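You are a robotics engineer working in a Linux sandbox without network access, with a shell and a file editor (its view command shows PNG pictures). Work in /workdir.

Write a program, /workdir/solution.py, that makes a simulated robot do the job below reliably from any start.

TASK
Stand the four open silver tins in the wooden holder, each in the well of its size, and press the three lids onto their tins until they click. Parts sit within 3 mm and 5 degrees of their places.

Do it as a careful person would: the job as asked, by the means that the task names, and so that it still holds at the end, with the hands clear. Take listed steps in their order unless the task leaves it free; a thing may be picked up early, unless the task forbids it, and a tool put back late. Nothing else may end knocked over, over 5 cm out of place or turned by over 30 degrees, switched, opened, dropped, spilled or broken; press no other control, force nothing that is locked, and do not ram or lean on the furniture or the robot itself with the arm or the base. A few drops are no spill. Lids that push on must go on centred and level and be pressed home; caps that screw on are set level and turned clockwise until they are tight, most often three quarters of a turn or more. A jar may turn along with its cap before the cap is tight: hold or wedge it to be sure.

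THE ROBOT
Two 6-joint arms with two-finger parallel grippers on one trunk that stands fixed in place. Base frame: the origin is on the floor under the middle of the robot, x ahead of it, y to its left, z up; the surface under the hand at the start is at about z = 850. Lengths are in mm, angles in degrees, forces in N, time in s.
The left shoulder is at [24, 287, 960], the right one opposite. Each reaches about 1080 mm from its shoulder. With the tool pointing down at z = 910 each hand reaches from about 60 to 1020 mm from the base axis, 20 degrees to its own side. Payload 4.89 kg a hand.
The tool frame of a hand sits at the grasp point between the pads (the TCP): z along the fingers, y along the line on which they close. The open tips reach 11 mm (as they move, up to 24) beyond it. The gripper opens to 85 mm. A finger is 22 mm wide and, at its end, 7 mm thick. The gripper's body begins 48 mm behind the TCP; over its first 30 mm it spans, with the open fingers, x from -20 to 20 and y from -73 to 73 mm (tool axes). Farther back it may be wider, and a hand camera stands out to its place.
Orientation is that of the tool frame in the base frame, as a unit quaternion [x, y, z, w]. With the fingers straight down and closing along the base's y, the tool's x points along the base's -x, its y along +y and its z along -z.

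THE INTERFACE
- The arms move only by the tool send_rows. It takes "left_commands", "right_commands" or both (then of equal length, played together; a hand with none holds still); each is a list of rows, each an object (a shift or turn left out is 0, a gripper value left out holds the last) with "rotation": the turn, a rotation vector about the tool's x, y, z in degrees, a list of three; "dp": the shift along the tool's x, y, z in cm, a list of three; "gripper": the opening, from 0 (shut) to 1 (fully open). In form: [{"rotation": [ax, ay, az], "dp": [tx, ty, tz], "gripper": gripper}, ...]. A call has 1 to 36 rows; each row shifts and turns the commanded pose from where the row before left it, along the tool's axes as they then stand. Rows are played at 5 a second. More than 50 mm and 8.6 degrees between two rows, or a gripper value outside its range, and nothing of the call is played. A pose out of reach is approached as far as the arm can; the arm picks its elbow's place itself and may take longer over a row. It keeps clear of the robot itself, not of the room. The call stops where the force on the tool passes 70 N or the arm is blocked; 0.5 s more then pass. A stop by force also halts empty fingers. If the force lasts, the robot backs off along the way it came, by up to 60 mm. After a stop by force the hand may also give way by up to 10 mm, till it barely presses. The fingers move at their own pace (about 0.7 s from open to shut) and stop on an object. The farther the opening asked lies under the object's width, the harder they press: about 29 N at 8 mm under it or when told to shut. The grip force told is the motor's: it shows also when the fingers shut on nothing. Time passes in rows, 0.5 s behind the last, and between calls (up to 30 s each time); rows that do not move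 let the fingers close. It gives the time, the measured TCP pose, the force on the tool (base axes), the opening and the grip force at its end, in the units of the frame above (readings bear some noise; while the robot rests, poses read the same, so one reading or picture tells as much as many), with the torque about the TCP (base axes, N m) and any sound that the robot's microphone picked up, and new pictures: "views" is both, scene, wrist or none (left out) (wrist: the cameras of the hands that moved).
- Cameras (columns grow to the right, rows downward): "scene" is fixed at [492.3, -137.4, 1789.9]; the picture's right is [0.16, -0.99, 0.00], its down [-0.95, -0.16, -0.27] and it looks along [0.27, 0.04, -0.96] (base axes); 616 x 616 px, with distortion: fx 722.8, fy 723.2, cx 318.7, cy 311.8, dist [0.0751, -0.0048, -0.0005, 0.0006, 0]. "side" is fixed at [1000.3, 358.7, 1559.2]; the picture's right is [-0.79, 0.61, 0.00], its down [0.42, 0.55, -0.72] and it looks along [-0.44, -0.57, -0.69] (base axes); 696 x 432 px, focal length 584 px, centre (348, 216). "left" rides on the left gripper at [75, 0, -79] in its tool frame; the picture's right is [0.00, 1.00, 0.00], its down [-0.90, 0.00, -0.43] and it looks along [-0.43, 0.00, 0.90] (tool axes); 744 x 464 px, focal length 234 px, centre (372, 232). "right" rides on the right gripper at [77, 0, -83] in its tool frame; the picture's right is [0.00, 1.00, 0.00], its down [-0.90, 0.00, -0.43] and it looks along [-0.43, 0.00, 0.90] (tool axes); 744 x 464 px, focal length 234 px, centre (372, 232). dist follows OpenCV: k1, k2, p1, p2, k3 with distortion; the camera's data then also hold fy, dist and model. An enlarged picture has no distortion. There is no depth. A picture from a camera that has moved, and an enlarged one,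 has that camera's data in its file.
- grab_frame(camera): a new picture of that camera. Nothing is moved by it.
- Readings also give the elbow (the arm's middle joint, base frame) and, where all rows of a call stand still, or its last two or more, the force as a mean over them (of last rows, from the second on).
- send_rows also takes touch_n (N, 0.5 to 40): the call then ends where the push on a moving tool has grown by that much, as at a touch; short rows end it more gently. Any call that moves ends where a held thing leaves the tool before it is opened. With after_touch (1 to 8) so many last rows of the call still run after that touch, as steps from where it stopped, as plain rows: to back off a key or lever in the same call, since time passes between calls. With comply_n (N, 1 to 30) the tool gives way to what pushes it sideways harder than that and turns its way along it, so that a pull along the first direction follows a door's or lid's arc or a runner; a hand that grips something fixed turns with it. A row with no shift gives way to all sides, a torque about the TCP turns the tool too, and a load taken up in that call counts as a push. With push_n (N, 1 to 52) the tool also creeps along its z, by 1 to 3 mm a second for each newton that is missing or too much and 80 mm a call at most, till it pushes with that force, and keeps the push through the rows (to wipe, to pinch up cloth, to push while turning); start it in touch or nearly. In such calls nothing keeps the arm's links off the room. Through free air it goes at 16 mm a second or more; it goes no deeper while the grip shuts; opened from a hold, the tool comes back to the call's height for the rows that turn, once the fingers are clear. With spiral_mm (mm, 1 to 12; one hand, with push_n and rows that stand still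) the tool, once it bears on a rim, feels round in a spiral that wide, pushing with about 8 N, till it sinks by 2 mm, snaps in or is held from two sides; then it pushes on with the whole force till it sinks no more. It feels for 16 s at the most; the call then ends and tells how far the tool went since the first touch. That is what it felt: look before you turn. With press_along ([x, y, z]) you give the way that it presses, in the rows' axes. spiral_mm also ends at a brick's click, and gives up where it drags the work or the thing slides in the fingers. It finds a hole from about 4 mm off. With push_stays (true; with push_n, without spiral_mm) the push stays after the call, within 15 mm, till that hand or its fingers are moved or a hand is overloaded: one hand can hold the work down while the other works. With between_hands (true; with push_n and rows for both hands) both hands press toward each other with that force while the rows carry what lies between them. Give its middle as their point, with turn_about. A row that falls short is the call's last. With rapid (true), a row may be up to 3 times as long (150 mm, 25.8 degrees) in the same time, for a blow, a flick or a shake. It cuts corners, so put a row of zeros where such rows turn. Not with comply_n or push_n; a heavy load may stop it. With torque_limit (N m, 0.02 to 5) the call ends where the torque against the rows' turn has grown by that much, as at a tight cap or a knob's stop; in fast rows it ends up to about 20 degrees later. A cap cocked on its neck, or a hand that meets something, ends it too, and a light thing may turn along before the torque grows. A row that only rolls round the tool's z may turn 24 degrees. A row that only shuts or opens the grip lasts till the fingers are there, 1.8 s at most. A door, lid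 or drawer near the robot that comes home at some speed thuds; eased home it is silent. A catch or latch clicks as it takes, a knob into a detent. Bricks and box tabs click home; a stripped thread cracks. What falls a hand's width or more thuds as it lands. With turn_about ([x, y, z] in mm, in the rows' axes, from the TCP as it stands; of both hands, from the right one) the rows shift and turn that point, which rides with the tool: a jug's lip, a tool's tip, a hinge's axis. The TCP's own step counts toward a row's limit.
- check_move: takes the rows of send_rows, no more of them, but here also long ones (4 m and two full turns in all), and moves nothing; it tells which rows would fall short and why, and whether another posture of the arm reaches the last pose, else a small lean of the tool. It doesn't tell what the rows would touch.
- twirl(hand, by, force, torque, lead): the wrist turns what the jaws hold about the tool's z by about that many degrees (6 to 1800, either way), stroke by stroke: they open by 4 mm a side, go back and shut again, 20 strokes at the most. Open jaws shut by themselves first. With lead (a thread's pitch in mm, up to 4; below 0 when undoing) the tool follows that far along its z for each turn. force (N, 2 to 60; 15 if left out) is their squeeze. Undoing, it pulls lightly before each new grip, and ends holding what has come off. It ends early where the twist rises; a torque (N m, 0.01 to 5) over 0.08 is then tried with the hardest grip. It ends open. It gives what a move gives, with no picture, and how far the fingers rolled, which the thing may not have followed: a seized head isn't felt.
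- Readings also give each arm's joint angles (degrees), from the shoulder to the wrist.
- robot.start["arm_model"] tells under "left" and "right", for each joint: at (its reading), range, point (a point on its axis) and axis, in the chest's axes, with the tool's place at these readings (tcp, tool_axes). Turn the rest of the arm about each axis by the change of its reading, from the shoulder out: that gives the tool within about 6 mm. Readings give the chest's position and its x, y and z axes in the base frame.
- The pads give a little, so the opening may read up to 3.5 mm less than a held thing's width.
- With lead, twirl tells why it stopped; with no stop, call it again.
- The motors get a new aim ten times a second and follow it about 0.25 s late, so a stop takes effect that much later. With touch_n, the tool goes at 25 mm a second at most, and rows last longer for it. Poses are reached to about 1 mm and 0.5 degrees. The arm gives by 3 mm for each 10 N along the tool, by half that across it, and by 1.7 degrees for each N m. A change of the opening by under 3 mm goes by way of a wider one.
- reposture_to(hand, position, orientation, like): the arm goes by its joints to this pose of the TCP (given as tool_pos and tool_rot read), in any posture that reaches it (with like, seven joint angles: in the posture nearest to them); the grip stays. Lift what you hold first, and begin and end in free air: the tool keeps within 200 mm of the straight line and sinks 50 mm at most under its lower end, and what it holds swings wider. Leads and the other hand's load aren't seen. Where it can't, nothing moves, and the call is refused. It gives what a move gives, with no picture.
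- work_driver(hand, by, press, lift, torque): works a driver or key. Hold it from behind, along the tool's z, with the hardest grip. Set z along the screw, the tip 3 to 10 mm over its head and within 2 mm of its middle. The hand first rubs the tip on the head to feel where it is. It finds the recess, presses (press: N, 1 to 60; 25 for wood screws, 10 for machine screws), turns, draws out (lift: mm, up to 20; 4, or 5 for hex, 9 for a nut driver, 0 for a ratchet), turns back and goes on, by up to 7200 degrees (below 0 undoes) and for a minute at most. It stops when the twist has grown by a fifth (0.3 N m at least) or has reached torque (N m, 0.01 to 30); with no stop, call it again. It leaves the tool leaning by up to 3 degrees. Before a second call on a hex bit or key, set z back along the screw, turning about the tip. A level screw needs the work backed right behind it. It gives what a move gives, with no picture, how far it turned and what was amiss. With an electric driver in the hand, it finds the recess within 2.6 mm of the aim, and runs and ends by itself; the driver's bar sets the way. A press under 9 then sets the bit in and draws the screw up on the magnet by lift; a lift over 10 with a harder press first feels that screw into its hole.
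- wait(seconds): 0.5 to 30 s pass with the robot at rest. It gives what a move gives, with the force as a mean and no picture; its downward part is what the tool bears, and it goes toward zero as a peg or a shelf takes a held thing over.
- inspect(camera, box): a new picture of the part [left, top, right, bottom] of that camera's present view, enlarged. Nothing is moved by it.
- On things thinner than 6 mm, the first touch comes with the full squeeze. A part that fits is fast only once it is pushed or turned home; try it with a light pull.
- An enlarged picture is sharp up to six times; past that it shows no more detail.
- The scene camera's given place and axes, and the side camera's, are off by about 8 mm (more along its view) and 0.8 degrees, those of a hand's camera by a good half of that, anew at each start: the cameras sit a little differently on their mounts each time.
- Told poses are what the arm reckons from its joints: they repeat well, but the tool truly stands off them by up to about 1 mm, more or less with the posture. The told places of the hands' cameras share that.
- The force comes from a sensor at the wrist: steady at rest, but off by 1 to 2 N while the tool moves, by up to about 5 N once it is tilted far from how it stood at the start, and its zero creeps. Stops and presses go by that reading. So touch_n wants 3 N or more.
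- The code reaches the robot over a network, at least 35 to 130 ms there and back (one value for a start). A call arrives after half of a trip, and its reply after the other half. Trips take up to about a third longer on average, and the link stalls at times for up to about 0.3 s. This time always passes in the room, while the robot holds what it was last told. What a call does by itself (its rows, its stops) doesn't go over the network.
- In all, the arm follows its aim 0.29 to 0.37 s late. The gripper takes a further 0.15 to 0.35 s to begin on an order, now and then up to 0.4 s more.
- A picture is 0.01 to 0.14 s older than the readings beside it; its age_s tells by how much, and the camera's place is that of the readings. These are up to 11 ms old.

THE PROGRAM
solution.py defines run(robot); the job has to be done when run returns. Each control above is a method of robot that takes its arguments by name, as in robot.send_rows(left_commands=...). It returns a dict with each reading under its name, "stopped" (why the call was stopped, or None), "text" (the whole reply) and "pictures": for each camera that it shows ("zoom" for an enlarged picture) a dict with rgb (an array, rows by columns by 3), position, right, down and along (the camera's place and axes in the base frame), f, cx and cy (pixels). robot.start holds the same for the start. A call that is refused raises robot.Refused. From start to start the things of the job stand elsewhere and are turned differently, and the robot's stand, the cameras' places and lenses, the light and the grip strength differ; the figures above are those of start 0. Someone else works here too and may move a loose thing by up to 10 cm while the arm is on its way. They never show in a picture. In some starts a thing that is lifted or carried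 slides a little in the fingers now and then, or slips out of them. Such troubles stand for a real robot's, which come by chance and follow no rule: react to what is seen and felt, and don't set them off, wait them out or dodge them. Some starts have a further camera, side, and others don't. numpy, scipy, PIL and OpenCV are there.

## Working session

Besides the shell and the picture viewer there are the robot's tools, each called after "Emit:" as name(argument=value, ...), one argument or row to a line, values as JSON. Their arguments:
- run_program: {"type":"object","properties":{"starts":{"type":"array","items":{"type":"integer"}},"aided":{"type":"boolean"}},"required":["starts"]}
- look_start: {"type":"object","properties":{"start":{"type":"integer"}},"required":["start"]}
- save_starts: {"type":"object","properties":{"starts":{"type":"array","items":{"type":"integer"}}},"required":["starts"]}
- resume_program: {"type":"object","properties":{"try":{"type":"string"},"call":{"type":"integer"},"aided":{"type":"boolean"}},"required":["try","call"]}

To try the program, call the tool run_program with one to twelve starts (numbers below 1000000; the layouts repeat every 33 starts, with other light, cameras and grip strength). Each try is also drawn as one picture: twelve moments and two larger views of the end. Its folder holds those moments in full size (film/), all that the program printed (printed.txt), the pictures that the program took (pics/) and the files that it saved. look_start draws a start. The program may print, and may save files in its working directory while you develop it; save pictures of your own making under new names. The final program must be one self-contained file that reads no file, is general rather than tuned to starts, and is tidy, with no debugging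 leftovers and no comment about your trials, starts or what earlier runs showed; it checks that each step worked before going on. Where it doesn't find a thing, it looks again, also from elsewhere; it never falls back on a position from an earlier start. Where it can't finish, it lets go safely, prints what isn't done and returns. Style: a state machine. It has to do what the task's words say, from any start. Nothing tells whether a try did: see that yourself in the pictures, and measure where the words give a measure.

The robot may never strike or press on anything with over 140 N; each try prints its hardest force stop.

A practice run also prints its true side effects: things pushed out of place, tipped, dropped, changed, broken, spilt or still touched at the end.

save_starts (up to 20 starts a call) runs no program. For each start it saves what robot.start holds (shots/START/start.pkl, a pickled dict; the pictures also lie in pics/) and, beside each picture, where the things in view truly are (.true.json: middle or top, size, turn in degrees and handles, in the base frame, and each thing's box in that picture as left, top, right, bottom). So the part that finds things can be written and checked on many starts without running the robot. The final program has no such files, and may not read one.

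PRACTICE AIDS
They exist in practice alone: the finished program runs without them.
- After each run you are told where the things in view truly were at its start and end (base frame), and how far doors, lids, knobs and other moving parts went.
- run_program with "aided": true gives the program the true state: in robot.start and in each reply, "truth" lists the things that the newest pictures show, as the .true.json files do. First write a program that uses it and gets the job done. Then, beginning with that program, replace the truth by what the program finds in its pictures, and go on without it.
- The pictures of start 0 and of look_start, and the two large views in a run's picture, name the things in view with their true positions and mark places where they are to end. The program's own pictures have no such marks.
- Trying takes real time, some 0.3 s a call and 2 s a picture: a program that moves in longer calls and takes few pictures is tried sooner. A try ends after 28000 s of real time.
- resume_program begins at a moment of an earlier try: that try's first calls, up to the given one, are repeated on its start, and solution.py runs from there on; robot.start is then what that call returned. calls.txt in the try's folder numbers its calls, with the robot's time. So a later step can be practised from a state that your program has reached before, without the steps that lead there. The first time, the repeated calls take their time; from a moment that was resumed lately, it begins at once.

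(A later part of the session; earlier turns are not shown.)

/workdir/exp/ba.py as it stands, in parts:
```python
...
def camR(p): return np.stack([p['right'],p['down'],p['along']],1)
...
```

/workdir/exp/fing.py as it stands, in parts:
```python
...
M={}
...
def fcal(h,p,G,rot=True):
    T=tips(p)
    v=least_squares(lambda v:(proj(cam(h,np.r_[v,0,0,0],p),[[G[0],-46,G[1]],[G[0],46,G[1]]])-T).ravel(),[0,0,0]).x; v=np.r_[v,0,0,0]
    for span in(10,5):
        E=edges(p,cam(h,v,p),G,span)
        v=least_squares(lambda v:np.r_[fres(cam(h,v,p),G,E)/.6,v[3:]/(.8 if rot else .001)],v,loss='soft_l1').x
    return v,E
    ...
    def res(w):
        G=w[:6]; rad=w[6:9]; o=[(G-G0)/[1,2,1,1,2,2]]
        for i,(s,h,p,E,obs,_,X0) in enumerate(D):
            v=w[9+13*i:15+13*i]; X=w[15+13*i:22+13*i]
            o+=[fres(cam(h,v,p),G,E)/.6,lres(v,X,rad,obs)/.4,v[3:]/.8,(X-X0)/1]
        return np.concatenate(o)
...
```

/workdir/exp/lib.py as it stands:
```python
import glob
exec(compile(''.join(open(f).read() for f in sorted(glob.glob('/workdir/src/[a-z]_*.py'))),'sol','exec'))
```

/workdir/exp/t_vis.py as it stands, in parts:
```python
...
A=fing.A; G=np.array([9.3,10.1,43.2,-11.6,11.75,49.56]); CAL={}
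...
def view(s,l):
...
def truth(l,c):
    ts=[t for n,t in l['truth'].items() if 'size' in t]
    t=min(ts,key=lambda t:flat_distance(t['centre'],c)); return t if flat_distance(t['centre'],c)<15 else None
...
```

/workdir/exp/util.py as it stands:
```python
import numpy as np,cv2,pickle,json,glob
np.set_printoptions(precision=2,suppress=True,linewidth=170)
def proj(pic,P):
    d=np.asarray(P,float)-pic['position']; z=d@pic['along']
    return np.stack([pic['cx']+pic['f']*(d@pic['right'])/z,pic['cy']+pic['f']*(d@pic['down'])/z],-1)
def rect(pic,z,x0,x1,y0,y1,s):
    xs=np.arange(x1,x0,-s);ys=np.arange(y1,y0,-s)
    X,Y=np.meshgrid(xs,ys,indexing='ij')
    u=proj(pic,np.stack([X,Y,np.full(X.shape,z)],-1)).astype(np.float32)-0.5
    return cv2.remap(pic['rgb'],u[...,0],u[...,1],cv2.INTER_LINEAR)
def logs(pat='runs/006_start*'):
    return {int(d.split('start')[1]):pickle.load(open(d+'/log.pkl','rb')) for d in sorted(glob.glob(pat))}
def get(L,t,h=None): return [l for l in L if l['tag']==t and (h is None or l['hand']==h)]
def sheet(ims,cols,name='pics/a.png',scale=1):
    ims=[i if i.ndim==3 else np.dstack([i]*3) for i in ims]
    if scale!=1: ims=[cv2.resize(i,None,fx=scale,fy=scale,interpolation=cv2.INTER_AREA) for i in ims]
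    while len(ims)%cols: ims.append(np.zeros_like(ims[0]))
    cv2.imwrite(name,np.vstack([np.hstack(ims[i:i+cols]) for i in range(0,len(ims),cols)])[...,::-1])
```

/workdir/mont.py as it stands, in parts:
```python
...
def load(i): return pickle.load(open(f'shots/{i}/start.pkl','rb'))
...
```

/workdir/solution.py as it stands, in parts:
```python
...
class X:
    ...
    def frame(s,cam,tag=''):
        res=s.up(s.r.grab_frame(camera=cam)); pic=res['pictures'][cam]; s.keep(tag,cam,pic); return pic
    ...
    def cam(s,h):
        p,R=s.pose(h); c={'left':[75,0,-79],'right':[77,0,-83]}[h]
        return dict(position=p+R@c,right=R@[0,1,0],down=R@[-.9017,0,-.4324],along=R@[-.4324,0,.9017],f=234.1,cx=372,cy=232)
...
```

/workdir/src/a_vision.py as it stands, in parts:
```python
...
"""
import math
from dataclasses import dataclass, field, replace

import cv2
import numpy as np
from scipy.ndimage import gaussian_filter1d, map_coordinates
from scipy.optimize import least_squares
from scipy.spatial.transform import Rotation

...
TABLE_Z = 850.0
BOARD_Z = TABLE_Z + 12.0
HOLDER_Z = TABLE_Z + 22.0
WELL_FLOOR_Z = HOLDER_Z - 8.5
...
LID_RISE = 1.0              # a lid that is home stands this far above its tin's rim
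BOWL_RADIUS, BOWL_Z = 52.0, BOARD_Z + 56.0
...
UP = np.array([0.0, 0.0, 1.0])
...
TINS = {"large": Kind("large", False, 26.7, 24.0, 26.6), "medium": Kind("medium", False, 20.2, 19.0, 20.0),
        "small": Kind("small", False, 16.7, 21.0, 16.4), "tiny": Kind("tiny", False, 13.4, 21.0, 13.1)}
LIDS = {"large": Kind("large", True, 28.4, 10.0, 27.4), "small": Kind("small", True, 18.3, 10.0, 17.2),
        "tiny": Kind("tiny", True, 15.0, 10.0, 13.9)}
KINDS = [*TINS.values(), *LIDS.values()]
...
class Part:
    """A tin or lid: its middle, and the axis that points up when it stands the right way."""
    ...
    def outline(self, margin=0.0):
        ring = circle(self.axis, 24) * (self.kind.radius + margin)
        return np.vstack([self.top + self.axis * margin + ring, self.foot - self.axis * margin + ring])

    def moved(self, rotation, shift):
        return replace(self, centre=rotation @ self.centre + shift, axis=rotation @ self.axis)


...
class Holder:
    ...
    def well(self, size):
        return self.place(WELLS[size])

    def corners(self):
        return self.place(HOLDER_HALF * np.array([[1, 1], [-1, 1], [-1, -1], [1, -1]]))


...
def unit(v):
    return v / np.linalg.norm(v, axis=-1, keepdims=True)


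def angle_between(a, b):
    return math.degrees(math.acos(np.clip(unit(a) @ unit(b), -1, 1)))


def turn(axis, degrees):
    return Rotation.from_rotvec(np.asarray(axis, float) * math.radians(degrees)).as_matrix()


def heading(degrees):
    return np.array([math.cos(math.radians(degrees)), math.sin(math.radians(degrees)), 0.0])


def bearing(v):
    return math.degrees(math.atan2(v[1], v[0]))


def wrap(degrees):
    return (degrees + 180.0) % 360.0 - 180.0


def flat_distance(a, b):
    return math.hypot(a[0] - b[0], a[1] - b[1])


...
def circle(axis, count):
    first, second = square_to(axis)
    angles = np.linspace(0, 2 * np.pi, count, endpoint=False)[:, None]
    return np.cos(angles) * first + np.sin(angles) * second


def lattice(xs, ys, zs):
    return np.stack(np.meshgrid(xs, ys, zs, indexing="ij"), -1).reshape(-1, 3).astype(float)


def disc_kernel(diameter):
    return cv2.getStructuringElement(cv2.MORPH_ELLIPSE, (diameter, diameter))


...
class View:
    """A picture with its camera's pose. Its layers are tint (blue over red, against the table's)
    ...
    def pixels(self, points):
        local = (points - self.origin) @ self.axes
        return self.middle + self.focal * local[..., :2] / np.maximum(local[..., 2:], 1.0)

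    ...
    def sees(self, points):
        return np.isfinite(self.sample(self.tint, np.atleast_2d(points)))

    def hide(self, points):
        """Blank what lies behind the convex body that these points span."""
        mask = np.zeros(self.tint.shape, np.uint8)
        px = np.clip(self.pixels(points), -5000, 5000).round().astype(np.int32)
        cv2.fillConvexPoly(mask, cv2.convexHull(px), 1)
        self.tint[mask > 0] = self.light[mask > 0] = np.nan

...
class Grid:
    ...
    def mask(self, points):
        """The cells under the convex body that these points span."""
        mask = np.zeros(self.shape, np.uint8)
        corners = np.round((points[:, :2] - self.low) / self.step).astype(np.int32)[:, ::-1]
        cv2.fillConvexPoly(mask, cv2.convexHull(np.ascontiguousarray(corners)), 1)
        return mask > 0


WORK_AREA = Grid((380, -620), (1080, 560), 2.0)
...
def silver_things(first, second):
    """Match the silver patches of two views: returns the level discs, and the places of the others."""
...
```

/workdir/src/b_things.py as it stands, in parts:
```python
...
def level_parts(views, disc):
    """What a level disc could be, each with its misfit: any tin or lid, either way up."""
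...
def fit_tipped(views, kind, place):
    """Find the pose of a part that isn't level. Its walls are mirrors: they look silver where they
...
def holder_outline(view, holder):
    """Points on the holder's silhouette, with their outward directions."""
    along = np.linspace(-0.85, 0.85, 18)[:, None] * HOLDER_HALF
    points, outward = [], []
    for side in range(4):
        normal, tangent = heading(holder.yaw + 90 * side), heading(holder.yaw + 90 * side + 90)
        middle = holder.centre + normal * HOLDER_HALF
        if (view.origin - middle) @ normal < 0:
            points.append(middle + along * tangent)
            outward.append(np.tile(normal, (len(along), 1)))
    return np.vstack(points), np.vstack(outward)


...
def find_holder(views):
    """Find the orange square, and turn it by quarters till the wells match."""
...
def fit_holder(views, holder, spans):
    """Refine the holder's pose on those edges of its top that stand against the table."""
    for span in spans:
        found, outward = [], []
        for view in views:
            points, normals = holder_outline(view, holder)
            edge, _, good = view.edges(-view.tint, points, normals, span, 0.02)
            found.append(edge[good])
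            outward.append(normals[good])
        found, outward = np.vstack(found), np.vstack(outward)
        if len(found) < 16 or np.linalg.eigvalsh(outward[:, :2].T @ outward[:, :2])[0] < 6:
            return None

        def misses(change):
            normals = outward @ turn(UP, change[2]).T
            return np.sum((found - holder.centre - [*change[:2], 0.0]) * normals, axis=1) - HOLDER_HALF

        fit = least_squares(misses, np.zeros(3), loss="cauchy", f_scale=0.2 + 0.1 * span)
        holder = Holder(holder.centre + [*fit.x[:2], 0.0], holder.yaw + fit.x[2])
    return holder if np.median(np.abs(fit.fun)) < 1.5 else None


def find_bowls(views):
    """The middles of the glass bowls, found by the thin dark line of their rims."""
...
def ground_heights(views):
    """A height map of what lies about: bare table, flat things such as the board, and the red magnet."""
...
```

View /workdir/pics/a.png

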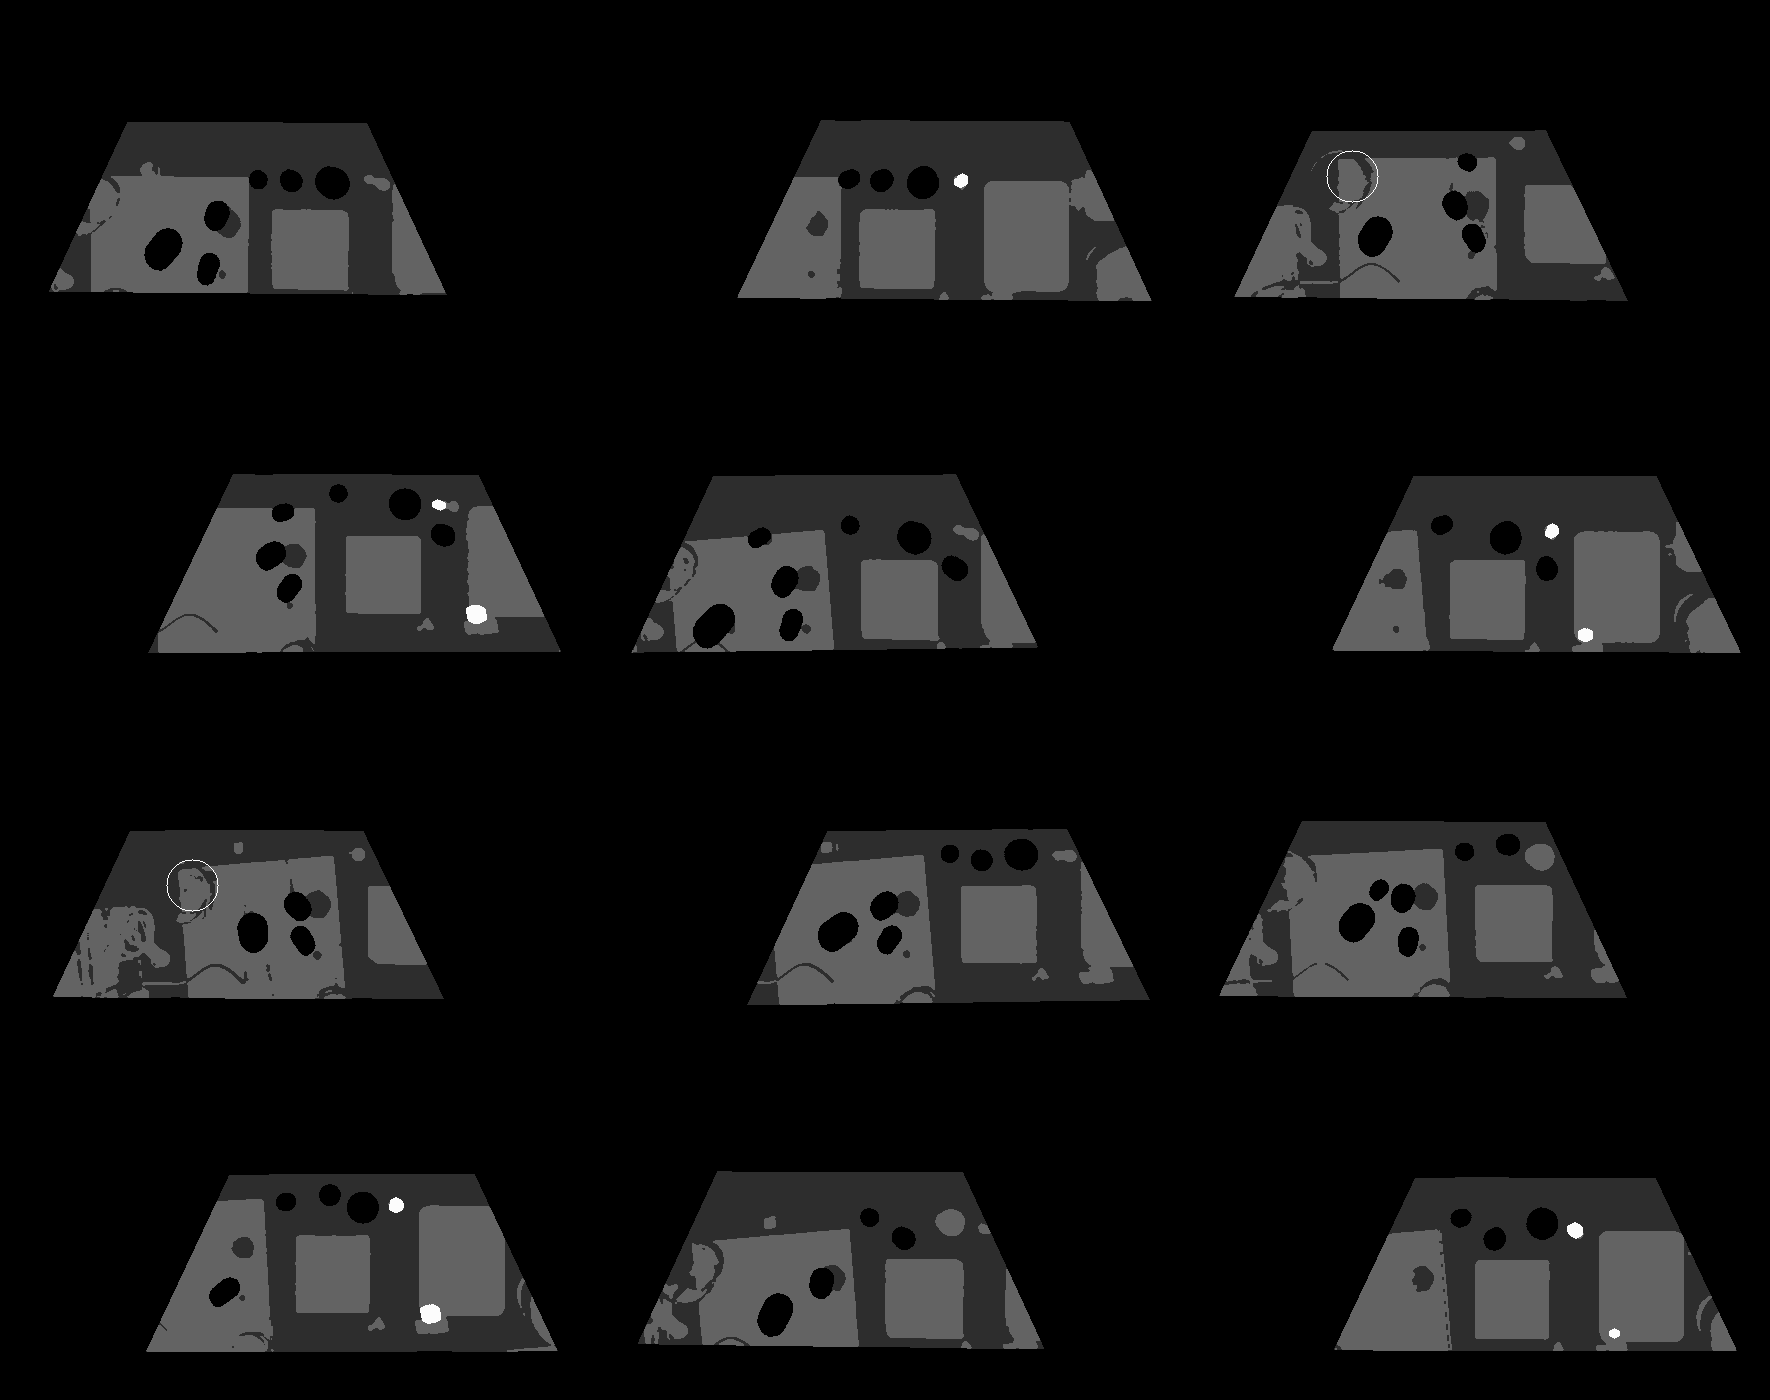

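```bash
cd /workdir && cat > exp/t3.py <<'EOF'
import sys; sys.path.insert(0,'exp')
from t_vis import *
for s,L in A.items():
    for h in('right','left'):
        a,b=get(L,'survey0',h)[0],get(L,'survey1',h)[0]; V=[view(s,a),view(s,b)]
        D,O=silver_things(*V)
        for o in O:
            t=truth(b,o); t0=time.time()
            P=sorted([fit_tipped(V,k,o) for k in KINDS],key=lambda p:p.misfit)
            print(s,h,o.round(),t and t['name'],'%.1fs'%(time.time()-t0),[(str(p.kind),round(p.tilt),round(bearing(p.axis)),round(p.misfit,2),round(p.centre[2]-p.half_height)) for p in P[:3]])
    if s in(0,9,17):
        a,b=get(L,'tiny silver tin 135')[0],get(L,'tiny silver tin 65')[0]; t=a['truth']['tiny silver tin']; print(t)
        for V in ([view(s,a),view(s,b)],[view(s,b),view(s,get(L,'survey0','right')[0]),view(s,get(L,'survey1','right')[0])]):
          for k in (TINS['tiny'],TINS['small'],LIDS['tiny']):
            p=fit_tipped(V,k,np.array(t['centre'])+[2,-3,3]); print('    ',k,p.centre-t['centre'],round(p.tilt),round(bearing(p.axis)),round(p.misfit,2))
EOF
python3 exp/t3.py quat
```

```text
0 right [ 717. -332.  852.] tiny silver tin 1.2s [('tiny tin', 131, -165, np.float64(0.08), 828), ('small tin', 105, -120, np.float64(0.11), 825), ('tiny lid', 39, -158, np.float64(0.12), 832)]
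0 left [ 944. -241.  840.] None 1.1s [('small tin', 73, -70, np.float64(0.07), 810), ('medium tin', 74, -70, np.float64(0.08), 804), ('small lid', 21, -110, np.float64(0.12), 819)]
0 left [981.  87. 852.] blue binder clip 1.1s [('large tin', 63, 46, np.float64(-0.33), 820), ('tiny tin', 67, -57, np.float64(-0.17), 832), ('small lid', 107, -50, np.float64(-0.16), 836)]
0 left [950. 177. 864.] None 1.0s [('large lid', 73, -161, np.float64(0.03), 836), ('medium tin', 112, -9, np.float64(0.06), 834), ('large tin', 108, 4, np.float64(0.12), 832)]
{'name': 'tiny silver tin', 'centre': [720.0, -320.0, 866.0], 'size': [27.0, 27.0, 21.0], 'yaw': -80.0, 'tilt': 37, 'foot_top_z': [848.0, 884.0]}
     tiny tin [ 6.28  0.49 -9.72] 126 8 0.03
     small tin [  5.99   1.71 -10.06] 131 -159 0.07
     tiny lid [  5.24  -0.87 -15.02] 55 156 -0.05
     tiny tin [-1.83  0.37  0.16] 112 -139 0.12
     small tin [ 0.6   0.27 -5.06] 103 -114 0.14
     tiny lid [-3.65 -0.82  2.51] 33 -27 0.16
14 right [ 965. -188.  861.] None 1.2s [('large tin', 62, 30, np.float64(-0.08), 822), ('medium tin', 69, 31, np.float64(0.01), 831), ('large lid', 137, -98, np.float64(0.03), 852)]
14 right [ 883. -370.  858.] None 1.1s [('large lid', 29, -26, np.float64(0.41), 839), ('small lid', 27, -7, np.float64(0.47), 837), ('tiny tin', 126, 28, np.float64(0.48), 834)]
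14 right [ 979. -205.  851.] None 1.4s [('large tin', 78, 18, np.float64(-0.03), 812), ('large lid', 98, 29, np.float64(-0.0), 834), ('medium tin', 48, 117, np.float64(0.08), 830)]
14 left [939. 325. 858.] None 1.3s [('tiny lid', 22, 29, np.float64(0.41), 838), ('small lid', 25, 19, np.float64(0.46), 835), ('tiny tin', 153, -161, np.float64(0.52), 835)]
14 left [ 961. -189.  867.] None 1.3s [('medium tin', 71, 27, np.float64(0.03), 839), ('small tin', 145, 73, np.float64(0.12), 846), ('small lid', 69, 172, np.float64(0.12), 848)]
14 left [934. 237. 855.] blue binder clip 1.4s [('tiny tin', 146, -163, np.float64(0.06), 835), ('small tin', 117, 102, np.float64(0.07), 826), ('tiny lid', 145, 173, np.float64(0.14), 834)]
14 left [ 963. -199.  872.] None 1.4s [('large lid', 65, -169, np.float64(0.01), 846), ('medium tin', 83, 7, np.float64(0.04), 839), ('large tin', 155, 106, np.float64(0.05), 848)]
14 left [874. 309. 899.] None 1.4s [('large lid', 72, -147, np.float64(0.16), 856), ('large tin', 108, 59, np.float64(0.16), 864), ('medium tin', 110, 64, np.float64(0.34), 870)]
15 left [984.  88. 853.] blue binder clip 1.4s [('small lid', 115, -53, np.float64(-0.11), 837), ('tiny tin', 127, 114, np.float64(-0.1), 828), ('medium tin', 59, 42, np.float64(-0.09), 824)]
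17 right [ 878. -316.  866.] None 1.3s [('large lid', 30, -31, np.float64(0.44), 839), ('small lid', 28, -15, np.float64(0.53), 842), ('tiny tin', 122, 25, np.float64(0.56), 839)]
17 right [ 958. -137.  869.] None 1.2s [('small lid', 126, -68, np.float64(0.02), 856), ('small tin', 46, 113, np.float64(0.04), 846), ('large tin', 48, 29, np.float64(0.05), 838)]
17 right [ 675. -144.  872.] tiny silver tin 1.1s [('tiny tin', 128, 11, np.float64(0.07), 845), ('tiny lid', 47, -180, np.float64(0.08), 840), ('small tin', 120, -90, np.float64(0.11), 837)]
17 right [ 962. -337.  869.] None 1.1s [('large lid', 75, 162, np.float64(-0.34), 845), ('large tin', 22, -52, np.float64(-0.29), 859), ('medium tin', 21, -43, np.float64(-0.06), 855)]
17 left [929. 286. 860.] blue binder clip 1.1s [('tiny tin', 110, 111, np.float64(0.04), 833), ('small tin', 109, 100, np.float64(0.12), 834), ('tiny lid', 147, 172, np.float64(0.16), 835)]
17 left [934. 372. 863.] None 1.1s [('tiny lid', 22, 31, np.float64(0.38), 845), ('small lid', 24, 26, np.float64(0.57), 843), ('tiny tin', 101, 36, np.float64(0.6), 838)]
{'name': 'tiny silver tin', 'centre': [674.0, -142.0, 863.0], 'size': [27.0, 27.0, 21.0], 'yaw': -85.0, 'tilt': 89, 'foot_top_z': [844.0, 881.0]}
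     tiny tin [  6.44  -0.27 -10.15] 120 6 0.03
     small tin [ 7.59  0.63 -9.55] 141 -162 0.12
     tiny lid [  8.5   -1.44 -14.74] 55 136 0.02
     tiny tin [ 0.67 -1.61 -4.57] 97 2 0.17
     small tin [ 1.15  6.15 -5.73] 122 -83 0.22
     tiny lid [ 0.88  0.87 -2.47] 55 118 0.27
22 right [ 963. -291.  860.] None 1.1s [('large tin', 60, 22, np.float64(-0.12), 828), ('large lid', 129, -94, np.float64(-0.02), 845), ('medium tin', 72, 104, np.float64(0.0), 841)]
22 right [924. 132. 862.] None 1.1s [('tiny tin', 105, 96, np.float64(0.1), 840), ('small tin', 105, 106, np.float64(0.14), 833), ('tiny lid', 35, -22, np.float64(0.19), 842)]
22 left [891. 238. 862.] None 1.1s [('large lid', 66, -157, np.float64(0.06), 826), ('large tin', 113, 22, np.float64(0.08), 828), ('medium tin', 115, 14, np.float64(0.44), 840)]
22 left [936. 223. 859.] None 1.1s [('large tin', 109, 9, np.float64(0.27), 808), ('large lid', 46, 108, np.float64(0.37), 823), ('medium tin', 109, -5, np.float64(0.44), 827)]
22 left [828. 268. 907.] None 1.1s [('large lid', 68, -138, np.float64(0.3), 884), ('large tin', 114, 33, np.float64(0.32), 868), ('medium tin', 114, 31, np.float64(0.58), 887)]
22 left [933. 137. 855.] blue binder clip 1.1s [('tiny tin', 135, 172, np.float64(0.11), 829), ('small tin', 119, 98, np.float64(0.12), 829), ('tiny lid', 148, 171, np.float64(0.13), 833)]
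22 left [860. 308. 909.] None 1.1s [('large lid', 69, -122, np.float64(-0.22), 868), ('large tin', 111, 54, np.float64(-0.2), 866), ('medium tin', 111, 35, np.float64(0.27), 872)]
22 left [871. 324. 842.] None 1.1s [('large lid', 68, -127, np.float64(0.28), 804), ('large tin', 111, 48, np.float64(0.31), 812), ('medium tin', 113, 34, np.float64(0.57), 811)]
22 left [818. 303. 898.] None 1.1s [('large lid', 68, -122, np.float64(0.17), 868), ('large tin', 111, 40, np.float64(0.22), 869), ('medium tin', 112, 38, np.float64(0.49), 874)]
22 left [831. 333. 863.] None 1.1s [('large lid', 69, -136, np.float64(0.14), 834), ('large tin', 112, 49, np.float64(0.24), 820), ('medium tin', 112, 44, np.float64(0.52), 844)]
22 left [822. 271. 872.] None 1.1s [('large lid', 66, -143, np.float64(0.29), 852), ('large tin', 114, 42, np.float64(0.32), 847), ('medium tin', 117, 8, np.float64(0.6), 863)]
9 right [ 930. -137.  879.] small silver tin 1.1s [('small tin', 62, -22, np.float64(0.02), 848), ('tiny lid', 175, 20, np.float64(0.04), 859), ('medium tin', 138, 144, np.float64(0.06), 852)]
9 right [ 724. -261.  866.] tiny silver tin 1.1s [('tiny tin', 96, -3, np.float64(-0.01), 842), ('tiny lid', 50, -170, np.float64(0.07), 839), ('small tin', 134, 101, np.float64(0.08), 836)]
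9 right [979. 140. 852.] None 1.1s [('large tin', 84, 97, np.float64(-0.18), 819), ('medium tin', 42, 50, np.float64(-0.16), 828), ('small tin', 38, 61, np.float64(-0.15), 829)]
9 left [ 866. -187.  840.] None 1.1s [('medium tin', 167, 58, np.float64(0.16), 820), ('large tin', 61, -61, np.float64(0.17), 802), ('small lid', 11, -139, np.float64(0.19), 830)]
9 left [977. 137. 858.] blue binder clip 1.1s [('large tin', 62, 62, np.float64(-0.18), 823), ('small lid', 121, -54, np.float64(-0.15), 844), ('tiny lid', 122, -43, np.float64(-0.11), 839)]
9 left [962. 278. 849.] None 1.1s [('large lid', 70, -144, np.float64(-0.15), 807), ('large tin', 110, 19, np.float64(-0.1), 807), ('medium tin', 110, 40, np.float64(0.32), 816)]
9 left [928. 263. 865.] None 1.1s [('large lid', 70, -155, np.float64(0.21), 832), ('large tin', 111, 12, np.float64(0.23), 826), ('medium tin', 111, 23, np.float64(0.51), 842)]
9 left [912. 221. 875.] None 1.1s [('large lid', 70, -138, np.float64(-0.0), 847), ('large tin', 111, 13, np.float64(0.03), 854), ('medium tin', 110, 26, np.float64(0.34), 853)]
{'name': 'tiny silver tin', 'centre': [725.0, -258.0, 863.0], 'size': [27.0, 27.0, 21.0], 'yaw': 94.0, 'tilt': 89, 'foot_top_z': [844.0, 881.0]}
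     tiny tin [  3.78  -1.92 -10.03] 90 0 0.06
     small tin [  7.18   1.57 -15.04] 103 -84 0.02
     tiny lid [  6.62  -1.25 -14.88] 49 -122 -0.03
     tiny tin [-3.03 -1.64  0.83] 96 -2 0.1
     small tin [  1.03   0.24 -11.54] 103 -89 0.15
     tiny lid [ 1.18 -3.08 -6.49] 57 150 0.15
```

```bash
cd /workdir && python3 - <<'EOF'
import sys; sys.path.insert(0,'exp')
sys.argv=['x','quat']
import fing, numpy as np
for h,(t,R) in fing.M.items(): print(h,t,R.round(4).T)
import pickle
for s in (0,1,2,3):
    S=pickle.load(open(f'shots/{s}/start.pkl','rb'))
    print([k for k in S], {k:(v['f'],v['cx'],v['cy']) for k,v in S['pictures'].items()}, S['chest position'], S['left_tool_pos'], S['right_tool_pos'])
EOF
grep -n "heard\|snap\|sank" runs/005_start29/printed.txt | cut -c1-420 | head -12; head -c 1500 runs/005_start29/calls.txt
```

```text
left [ 76.6   -0.1  -83.16] [[ 0.    1.   -0.  ]
 [-0.9   0.   -0.43]
 [-0.43  0.    0.9 ]]
right [ 76.73   0.11 -82.85] [[ 0.    1.   -0.  ]
 [-0.9   0.   -0.43]
 [-0.43  0.    0.9 ]]
['stopped', 'text', 'clock', 'left_tool_pos', 'left_tool_rot', 'left_ft_force', 'left_ft_torque', 'left_width', 'left_gripper_force', 'left_joint angles', 'left_elbow', 'right_tool_pos', 'right_tool_rot', 'right_ft_force', 'right_ft_torque', 'right_width', 'right_gripper_force', 'right_joint angles', 'right_elbow', 'chest position', 'chest axes', 'pictures', 'arm_model'] {'scene': (722.8, 318.7, 311.8), 'right': (234.1, 372.0, 232.0), 'left': (234.1, 372.0, 232.0), 'side': (584.4, 348.0, 216.0)} [0.2, 0.0, 960.0] [540.1, 150.4, 1116.4] [616.6, -435.9, 1117.9]
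['stopped', 'text', 'clock', 'left_tool_pos', 'left_tool_rot', 'left_ft_force', 'left_ft_torque', 'left_width', 'left_gripper_force', 'left_joint angles', 'left_elbow', 'right_tool_pos', 'right_tool_rot', 'right_ft_force', 'right_ft_torque', 'right_width', 'right_gripper_force', 'right_joint angles', 'right_elbow', 'chest position', 'chest axes', 'pictures', 'arm_model'] {'scene': (620.2, 318.7, 311.8), 'right': (234.1, 372.0, 232.0), 'left': (234.1, 372.0, 232.0), 'side': (593.5, 348.0, 216.0)} [0.1, -0.0, 959.9] [584.0, 294.3, 1175.8] [528.7, -185.6, 1096.1]
['stopped', 'text', 'clock', 'left_tool_pos', 'left_tool_rot', 'left_ft_force', 'left_ft_torque', 'left_width', 'left_gripper_force', 'left_joint angles', 'left_elbow', 'right_tool_pos', 'right_tool_rot', 'right_ft_force', 'right_ft_torque', 'right_width', 'right_gripper_force', 'right_joint angles', 'right_elbow', 'chest position', 'chest axes', 'pictures', 'arm_model'] {'scene': (833.7, 318.7, 311.8), 'right': (234.1, 372.0, 232.0), 'left': (234.1, 372.0, 232.0), 'side': (501.4, 348.0, 216.0)} [0.1, 0.1, 960.0] [511.9, 228.3, 1162.4] [528.9, -187.5, 1095.9]
['stopped', 'text', 'clock', 'left_tool_pos', 'left_tool_rot', 'left_ft_force', 'left_ft_torque', 'left_width', 'left_gripper_force', 'left_joint angles', 'left_elbow', 'right_tool_pos', 'right_tool_rot', 'right_ft_force', 'right_ft_torque', 'right_width', 'right_gripper_force', 'right_joint angles', 'right_elbow', 'chest position', 'chest axes', 'pictures', 'arm_model'] {'scene': (744.7, 318.7, 311.8), 'right': (234.1, 372.0, 232.0), 'left': (234.1, 372.0, 232.0), 'side': (593.5, 348.0, 216.0)} [-0.0, 0.1, 960.0] [607.6, 340.4, 1119.4] [545.7, -125.6, 1146.3]
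32:push {'push_n': 10, 'spiral_mm': 4, 'press_along': [np.float64(0.0), np.float64(0.0), np.float64(0.9999999999999999)]} [810.6   8.7 900.9] moved [-0.4 -2.8 -8.8] F [0.2, 0.3, 1.5] T [-0.02, -0.02, 0.0] w 52.4 t 60.5 ['the right tool went since the first touch: [-0.2, -2.2, -8.5]', 'stopped in row 3 (right hand): it sank and bears again, or is held from two sides; the commanded pose is now the measured one'] ['stop
60:move right [739.   81.  896.5] err [1.3 1.  4.3] rot [-0.07 -0.25 -0.28] F [0.8, 0.3, 8.9] w 29.1 t 111.3 ['heard: snap']
89:push {'push_n': 25, 'spiral_mm': 3} [740.    9.7 895.5] moved [  1.    0.7 -12.2] F [-0.8, -0.1, 1.3] T [-0.03, -0.03, 0.0] w 36.1 t 159.6 ['the right tool went since the first touch: [1.0, 0.5, -11.1]', 'heard: snap', 'stopped in row 3 (right hand): it sank and bears again, or is held from two sides; the commanded pose is now the measured one'] ['stopped', 'text', 'clock', 'the right tool went since the first tou
110:push {'push_n': 20} [810.8   9.2 900. ] moved [ 0.   0.4 -3. ] F [0.2, -0.3, 17.3] T [-0.05, 0.0, -0.03] w 56.0 t 197.4 ['heard: snap'] ['stopped', 'text', 'clock', 'heard', 'truth', 'pictures']
1 1.9 s send_rows
2 3.7 s send_rows
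3 6.6 s send_rows
4 8.3 s send_rows
5 9.8 s send_rows
6 12.3 s send_rows
7 14.2 s send_rows
8 14.2 s inspect
9 17.6 s send_rows
10 19.4 s send_rows
11 20.7 s send_rows
12 20.7 s inspect
13 23.1 s send_rows
14 26.0 s send_rows
15 27.7 s send_rows
16 29.2 s send_rows
17 30.7 s send_rows
18 32.6 s send_rows
19 32.7 s inspect
20 36.3 s send_rows
21 37.8 s send_rows
22 39.2 s send_rows
23 39.2 s inspect
24 42.2 s send_rows
25 45.1 s send_rows
26 47.4 s send_rows
27 48.9 s send_rows
28 51.5 s send_rows
29 53.4 s send_rows
30 53.5 s inspect
31 55.5 s send_rows
32 60.5 s send_rows
33 62.0 s send_rows
34 63.3 s send_rows
35 64.6 s send_rows
36 64.7 s inspect
37 66.8 s send_rows
38 69.7 s send_rows
39 71.5 s send_rows
40 73.0 s send_rows
41 76.0 s send_rows
42 78.8 s send_rows
43 78.8 s inspect
44 82.7 s send_rows
45 84.2 s send_rows
46 85.5 s send_rows
47 85.6 s inspect
48 88.1 s send_rows
49 91.8 s send_rows
50 93.3 s send_rows
51 95.3 s send_rows
52 97.4 s send_rows
53 99.1 s send_rows
54 99.2 s inspect
55 103.1 s send_rows
56 104.5 s send_rows
57 105.8 s send_rows
58 107.1 s send_rows
59 108.4 s send_rows
60 109.7 s send_rows
61 111.3 s send_rows
62 112.6 s send_rows
63 114.0 s send_rows
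64 115.2 s send_rows
65 116.6 s send_rows
66 117.9 s send_rows
67 119.2 s send_rows
68 120.7 s send_rows
69 122.0 s send_rows
70 123.1 s send_rows
71 124.6 s send_rows
72 126.0 s send_rows
73 126.0 s inspect
74 127.8 s send_rows
75 131.9 s send_rows
76 133.9 s se
```

```bash
cd /workdir && cat > src/c_arm.py <<'EOF'


# ---------------------------------------------------------------------------------------------
# The arms
# ---------------------------------------------------------------------------------------------

FULL_OPENING = 85.0
PAD_HALF = 11.0
ARM_SPAN, WRIST_OFFSET, WRIST_LINK, HAND_LENGTH = 806.0, 127.0, 100.0, 242.0
CAMERA_AT = np.array([76.7, 0.0, -83.0])
CAMERA_AXES = np.array([[0.0, 1.0, 0.0], [-0.9031, 0.0, -0.4295], [-0.4295, 0.0, 0.9031]]).T

# Edges of one fully open finger in the tool frame: two ends, and the direction off the finger.
FINGER_EDGES = np.array([[[9.3, 44.0, 10.1], [9.3, 48.5, 10.1], [0, 0, 1]],
                         [[-11.6, 43.2, 5.0], [-11.6, 43.2, -22.0], [0, -1, 0]],
                         [[6.0, 43.2, 11.75], [-6.0, 43.2, 11.75], [0, -1, 0]],
                         [[11.0, 49.56, 6.5], [11.0, 49.56, 2.0], [0, 1, 0]]])


class Setback(Exception):
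    """A step didn't go as planned."""


@dataclass(frozen=True)
class Pose:
    """A hand's pose. At yaw 0 the camera is on the robot's side; a positive lean points the fingers away from it."""
    position: np.ndarray
    yaw: float = 0.0
    lean: float = 0.0

    @cached_property
    def rotation(self):
        return turn(UP, self.yaw) @ turn([0, 1, 0], -self.lean) @ np.diag([-1.0, 1.0, -1.0])

    def place(self, points):
        return self.position + points @ self.rotation.T

    def shifted(self, shift):
        return replace(self, position=self.position + shift)

    def raised(self, height):
        return self.shifted(UP * height)

    def toward(self, other, share):
        return Pose(self.position + (other.position - self.position) * share,
                    self.yaw + (other.yaw - self.yaw) * share, self.lean + (other.lean - self.lean) * share)

    def bringing(self, point, target):
        """The pose, turned like this one, that has a point of the tool frame at the target."""
        return replace(self, position=target - self.rotation @ point)


def tip_depth(opening):
    """How far the fingertips reach beyond the TCP."""
    return float(np.interp(opening, [0, 15, 28, 36, 45, 57, 70, 85], [24.1, 24.6, 24.1, 23.2, 22, 19.8, 16.4, 11]))


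def finger_blocks(opening, tip):
    """Pads, their backings and the linkages, as blocks of points in the tool frame."""
    for side in (1, -1):
        inner = side * opening / 2
        yield lattice(np.linspace(-PAD_HALF, PAD_HALF, 5), inner + side * np.array([0, 3.5, 7]), [tip, tip - 35])
        yield lattice([-9, 0, 9], inner + side * np.array([7, 14]), [tip - 8, tip - 20, tip - 35])
        yield lattice([-20, 0, 20], inner + side * np.array([5, 18, 31]), [tip - 35, -48])


def hand_points(opening, tip):
    """Points on the outside of the whole hand, in the tool frame."""
    body = lattice([-20, 0, 20], np.linspace(-60, 60, 9), [-48, -65])
    wrist = lattice([-42, 0, 42], np.linspace(-45, 45, 7), [-80, -110, -140])
    camera = CAMERA_AT + lattice([-24, -8, 8, 24], [-24, 0, 24], [4, -26]) @ CAMERA_AXES.T
    return np.vstack([*finger_blocks(opening, tip), body, wrist, camera])


def fingertip_pixels(grey):
    """The ends of the two dark fingers that rise from the bottom of the picture."""
    dark = cv2.morphologyEx((grey < 0.62 * np.median(grey[:150])).astype(np.uint8), cv2.MORPH_OPEN, np.ones((9, 9)))
    labels, tips = cv2.connectedComponents(dark)[1], []
    middle = grey.shape[1] // 2
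    for columns in (slice(0, middle), slice(middle, None)):
        finger = labels == np.bincount(labels[-20:, columns].ravel(), weights=dark[-20:, columns].ravel()).argmax()
        finger &= dark > 0
        wide = np.flatnonzero(finger[:-3, columns].sum(1) > 20)
        if not len(wide):
            raise Setback("the fingers don't show in the picture")
        tips.append([columns.start + np.flatnonzero(finger[wide[0] + 2, columns]).mean(), wide[0]])
    return np.array(tips)


def calibrate_camera(picture):
    """The camera's true place and axes in the tool frame, from a picture of the open fingers."""
    view = View(picture, CAMERA_AT, CAMERA_AXES)
    grey = np.exp(view.light) - 8.0
    edges = np.concatenate([FINGER_EDGES * [1, -1, 1], FINGER_EDGES])
    tips = fingertip_pixels(grey)

    def mount(change):
        view.origin = CAMERA_AT + change[:3]
        view.axes = CAMERA_AXES @ Rotation.from_rotvec(np.radians(change[3:])).as_matrix()

    def tip_misses(shift):
        mount(np.append(shift, np.zeros(3)))
        return (view.pixels(edges[[0, 4], :2].mean(1)) - tips).ravel()

    def edge_misses(change, traces):
        mount(change)
        misses = [change[3:] / 0.45]
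        for (first, last), trace in zip(view.pixels(edges[:, :2]), traces):
            misses.append((trace - first) @ unit((last - first)[::-1] * [1, -1]) / 0.6)
        return np.concatenate(misses)

    change = np.append(least_squares(tip_misses, np.zeros(3)).x, np.zeros(3))
    for span in (2.5, 1.2):
        mount(change)
        traces = []
        for first, last, outward in edges:
            found, _, good = view.edges(-grey, np.linspace(first, last, 16), np.tile(outward, (16, 1)), span, 10.0)
            traces.append(view.pixels(found[good]))
        fit = least_squares(edge_misses, change, args=(traces,), loss="soft_l1")
        change = fit.x
    if len(fit.fun) < 70 or np.median(np.abs(fit.fun)) > 1.5 or np.linalg.norm(change[:3]) > 35:
        raise Setback("the fingers' edges don't fit")
    mount(change)
    return view.origin, view.axes, float(np.median(view.tint[:150]))


class Arm:
    """One arm with its hand and camera. Moves are reckoned from the measured pose."""

    def __init__(self, robot, name):
        self.robot, self.name = robot, name
        self.side = 1 if name == "left" else -1
        self.base = np.add(robot.start["chest position"], robot.start["arm_model"][name]["point"][0])
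        self.lens = robot.start["pictures"][name]
        self.camera_at, self.camera_axes, self.table_tint = CAMERA_AT, CAMERA_AXES, None
        self.held = None            # the part in the fingers, in the tool frame
        self.clicked = False
        self.read(robot.start)

    def read(self, reply):
        self.position = np.array(reply[f"{self.name}_tool_pos"], float)
        self.rotation = Rotation.from_quat(reply[f"{self.name}_tool_rot"]).as_matrix()
        self.width = float(reply[f"{self.name}_width"])
        self.clicked |= "snap" in str(reply.get("heard"))

    @property
    def pose(self):
        yaw, fingers = wrap(bearing(self.rotation[:, 1]) - 90), self.rotation[:, 2]
        return Pose(self.position, yaw, math.degrees(math.atan2(fingers @ heading(yaw), -fingers[2])))

    @property
    def load(self):
        return self.held.moved(self.rotation, self.position)

    def hold(self, part):
        self.held = part.moved(self.rotation.T, -self.rotation.T @ self.position)

    def azimuth(self, point):
        """The direction in which the arm stretches when its wrist is over a point."""
        span = max(flat_distance(point, self.base), WRIST_OFFSET)
        return bearing(point - self.base) + self.side * math.degrees(math.asin(WRIST_OFFSET / span))

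    def reaches(self, pose):
        wrist = pose.place(-UP * HAND_LENGTH)
        azimuth = self.azimuth(wrist)
        joint = wrist - WRIST_LINK * unit(np.cross(pose.rotation[:, 2], heading(azimuth + 90))) - self.base
        return 250 < math.hypot(joint @ heading(azimuth), joint[2]) < ARM_SPAN and abs(pose.yaw - azimuth) < 150

    def send(self, rows, **settings):
        """Play rows; returns whether they were stopped early."""
        reply = self.robot.send_rows(**{f"{self.name}_commands": rows}, **settings)
        self.read(reply)
        if self.held and self.width < 2 * self.held.kind.radius - 5:
            self.held = None
            raise Setback("it slipped out of the fingers")
        return bool(reply["stopped"])

    def rows_to(self, target, step):
        start, position, rotation, rows = self.pose, self.position, self.rotation, []
        swing = math.hypot(target.yaw - start.yaw, target.lean - start.lean)
        count = min(34, math.ceil(max(np.linalg.norm(target.position - position) / step, swing / 7.5, 1)))
        for k in range(count):
            pose = start.toward(target, (k + 1) / count)
            rows.append({"dp": (rotation.T @ (pose.position - position) / 10).tolist(),
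                         "rotation": np.degrees(Rotation.from_matrix(rotation.T @ pose.rotation).as_rotvec()).tolist()})
            position, rotation = pose.position, pose.rotation
        return rows

    def move(self, target, step=45.0, opening=None):
        rows = self.rows_to(target, step) + [{"dp": [0, 0, 0]}] * 2
        if opening is not None:
            rows[0]["gripper"] = min(1.0, opening / FULL_OPENING)
        if self.send(rows) and np.linalg.norm(self.position - target.position) > 12:
            raise Setback(f"the {self.name} arm was stopped on its way")

    def feel(self, target, step, force=4.0):
        """Move slowly, and stop at a touch; returns whether there was one."""
        return self.send(self.rows_to(target, step) + [{"dp": [0, 0, 0]}], touch_n=force)

    def work_in(self, force):
        """Feel round for the opening below, and push the held part down into it."""
        self.send([{"dp": [0, 0, 0]}] * 3, push_n=force, spiral_mm=4, press_along=(self.rotation.T @ -UP).tolist())

    def grip(self, opening):
        self.held = None
        self.send([{"gripper": min(1.0, opening / FULL_OPENING)}] * 2)

    def picture(self, point, half_width):
        """An enlarged picture around a point of the tool frame; the half width is in pixels."""
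        size = np.array(self.lens["rgb"].shape[1::-1])
        local = (point - self.camera_at) @ self.camera_axes
        half = np.clip(half_width, size[0] / 12, size[0] / 2) * size / size[0]
        middle = np.clip(size / 2 + self.lens["f"] * local[:2] / local[2], half, size - half)
        box = np.round([*(middle - half), *(middle + half)]).astype(int).tolist()
        return self.robot.inspect(camera=self.name, box=box)["pictures"]["zoom"]

    def calibrate(self):
        self.camera_at, self.camera_axes, self.table_tint = calibrate_camera(self.picture(-8 * UP, 150))

    def look(self, target, extent):
        """A view that shows this far to each side of the target, with the fingers blanked."""
        point = self.rotation.T @ (target - self.position)
        picture = self.picture(point, self.lens["f"] * extent / np.linalg.norm(point - self.camera_at))
        view = View(picture, self.position + self.rotation @ self.camera_at, self.rotation @ self.camera_axes,
                    self.table_tint)
        for block in finger_blocks(self.width, tip_depth(self.width) + 0.5):
            view.hide(self.position + (block * [1.1, 1.0, 1.0]) @ self.rotation.T)
        return view
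EOF
cat > src/d_plan.py <<'EOF'


# ---------------------------------------------------------------------------------------------
# What is known of the table, and planning on it
# ---------------------------------------------------------------------------------------------

UNKNOWN_MISFIT = 12.0       # a sighting that fits worse than this isn't taken for a part
TRAVEL_Z = TABLE_Z + 50.0   # nothing travels lower than this
HOVER = 45.0
FREE_TABLE = np.array([560.0, 0.0, TABLE_Z])
YAWS = np.arange(-110.0, 111.0, 10.0)


@dataclass
class Sighting:
    """Something silver, and the parts that it could be. It has none if it isn't a level disc."""
    place: np.ndarray
    options: list = field(default_factory=list)

    def as_kind(self, kind):
        return min((part for part in self.options if part.kind == kind), key=lambda part: part.misfit, default=None)


class Obstacles:
    """A height map, widened by several margins."""
    WEIGHTS = {2: 30.0, 4: 6.0, 8: 2.0, 14: 0.5}

    def __init__(self, heights):
        self.heights = heights.astype(np.float32)
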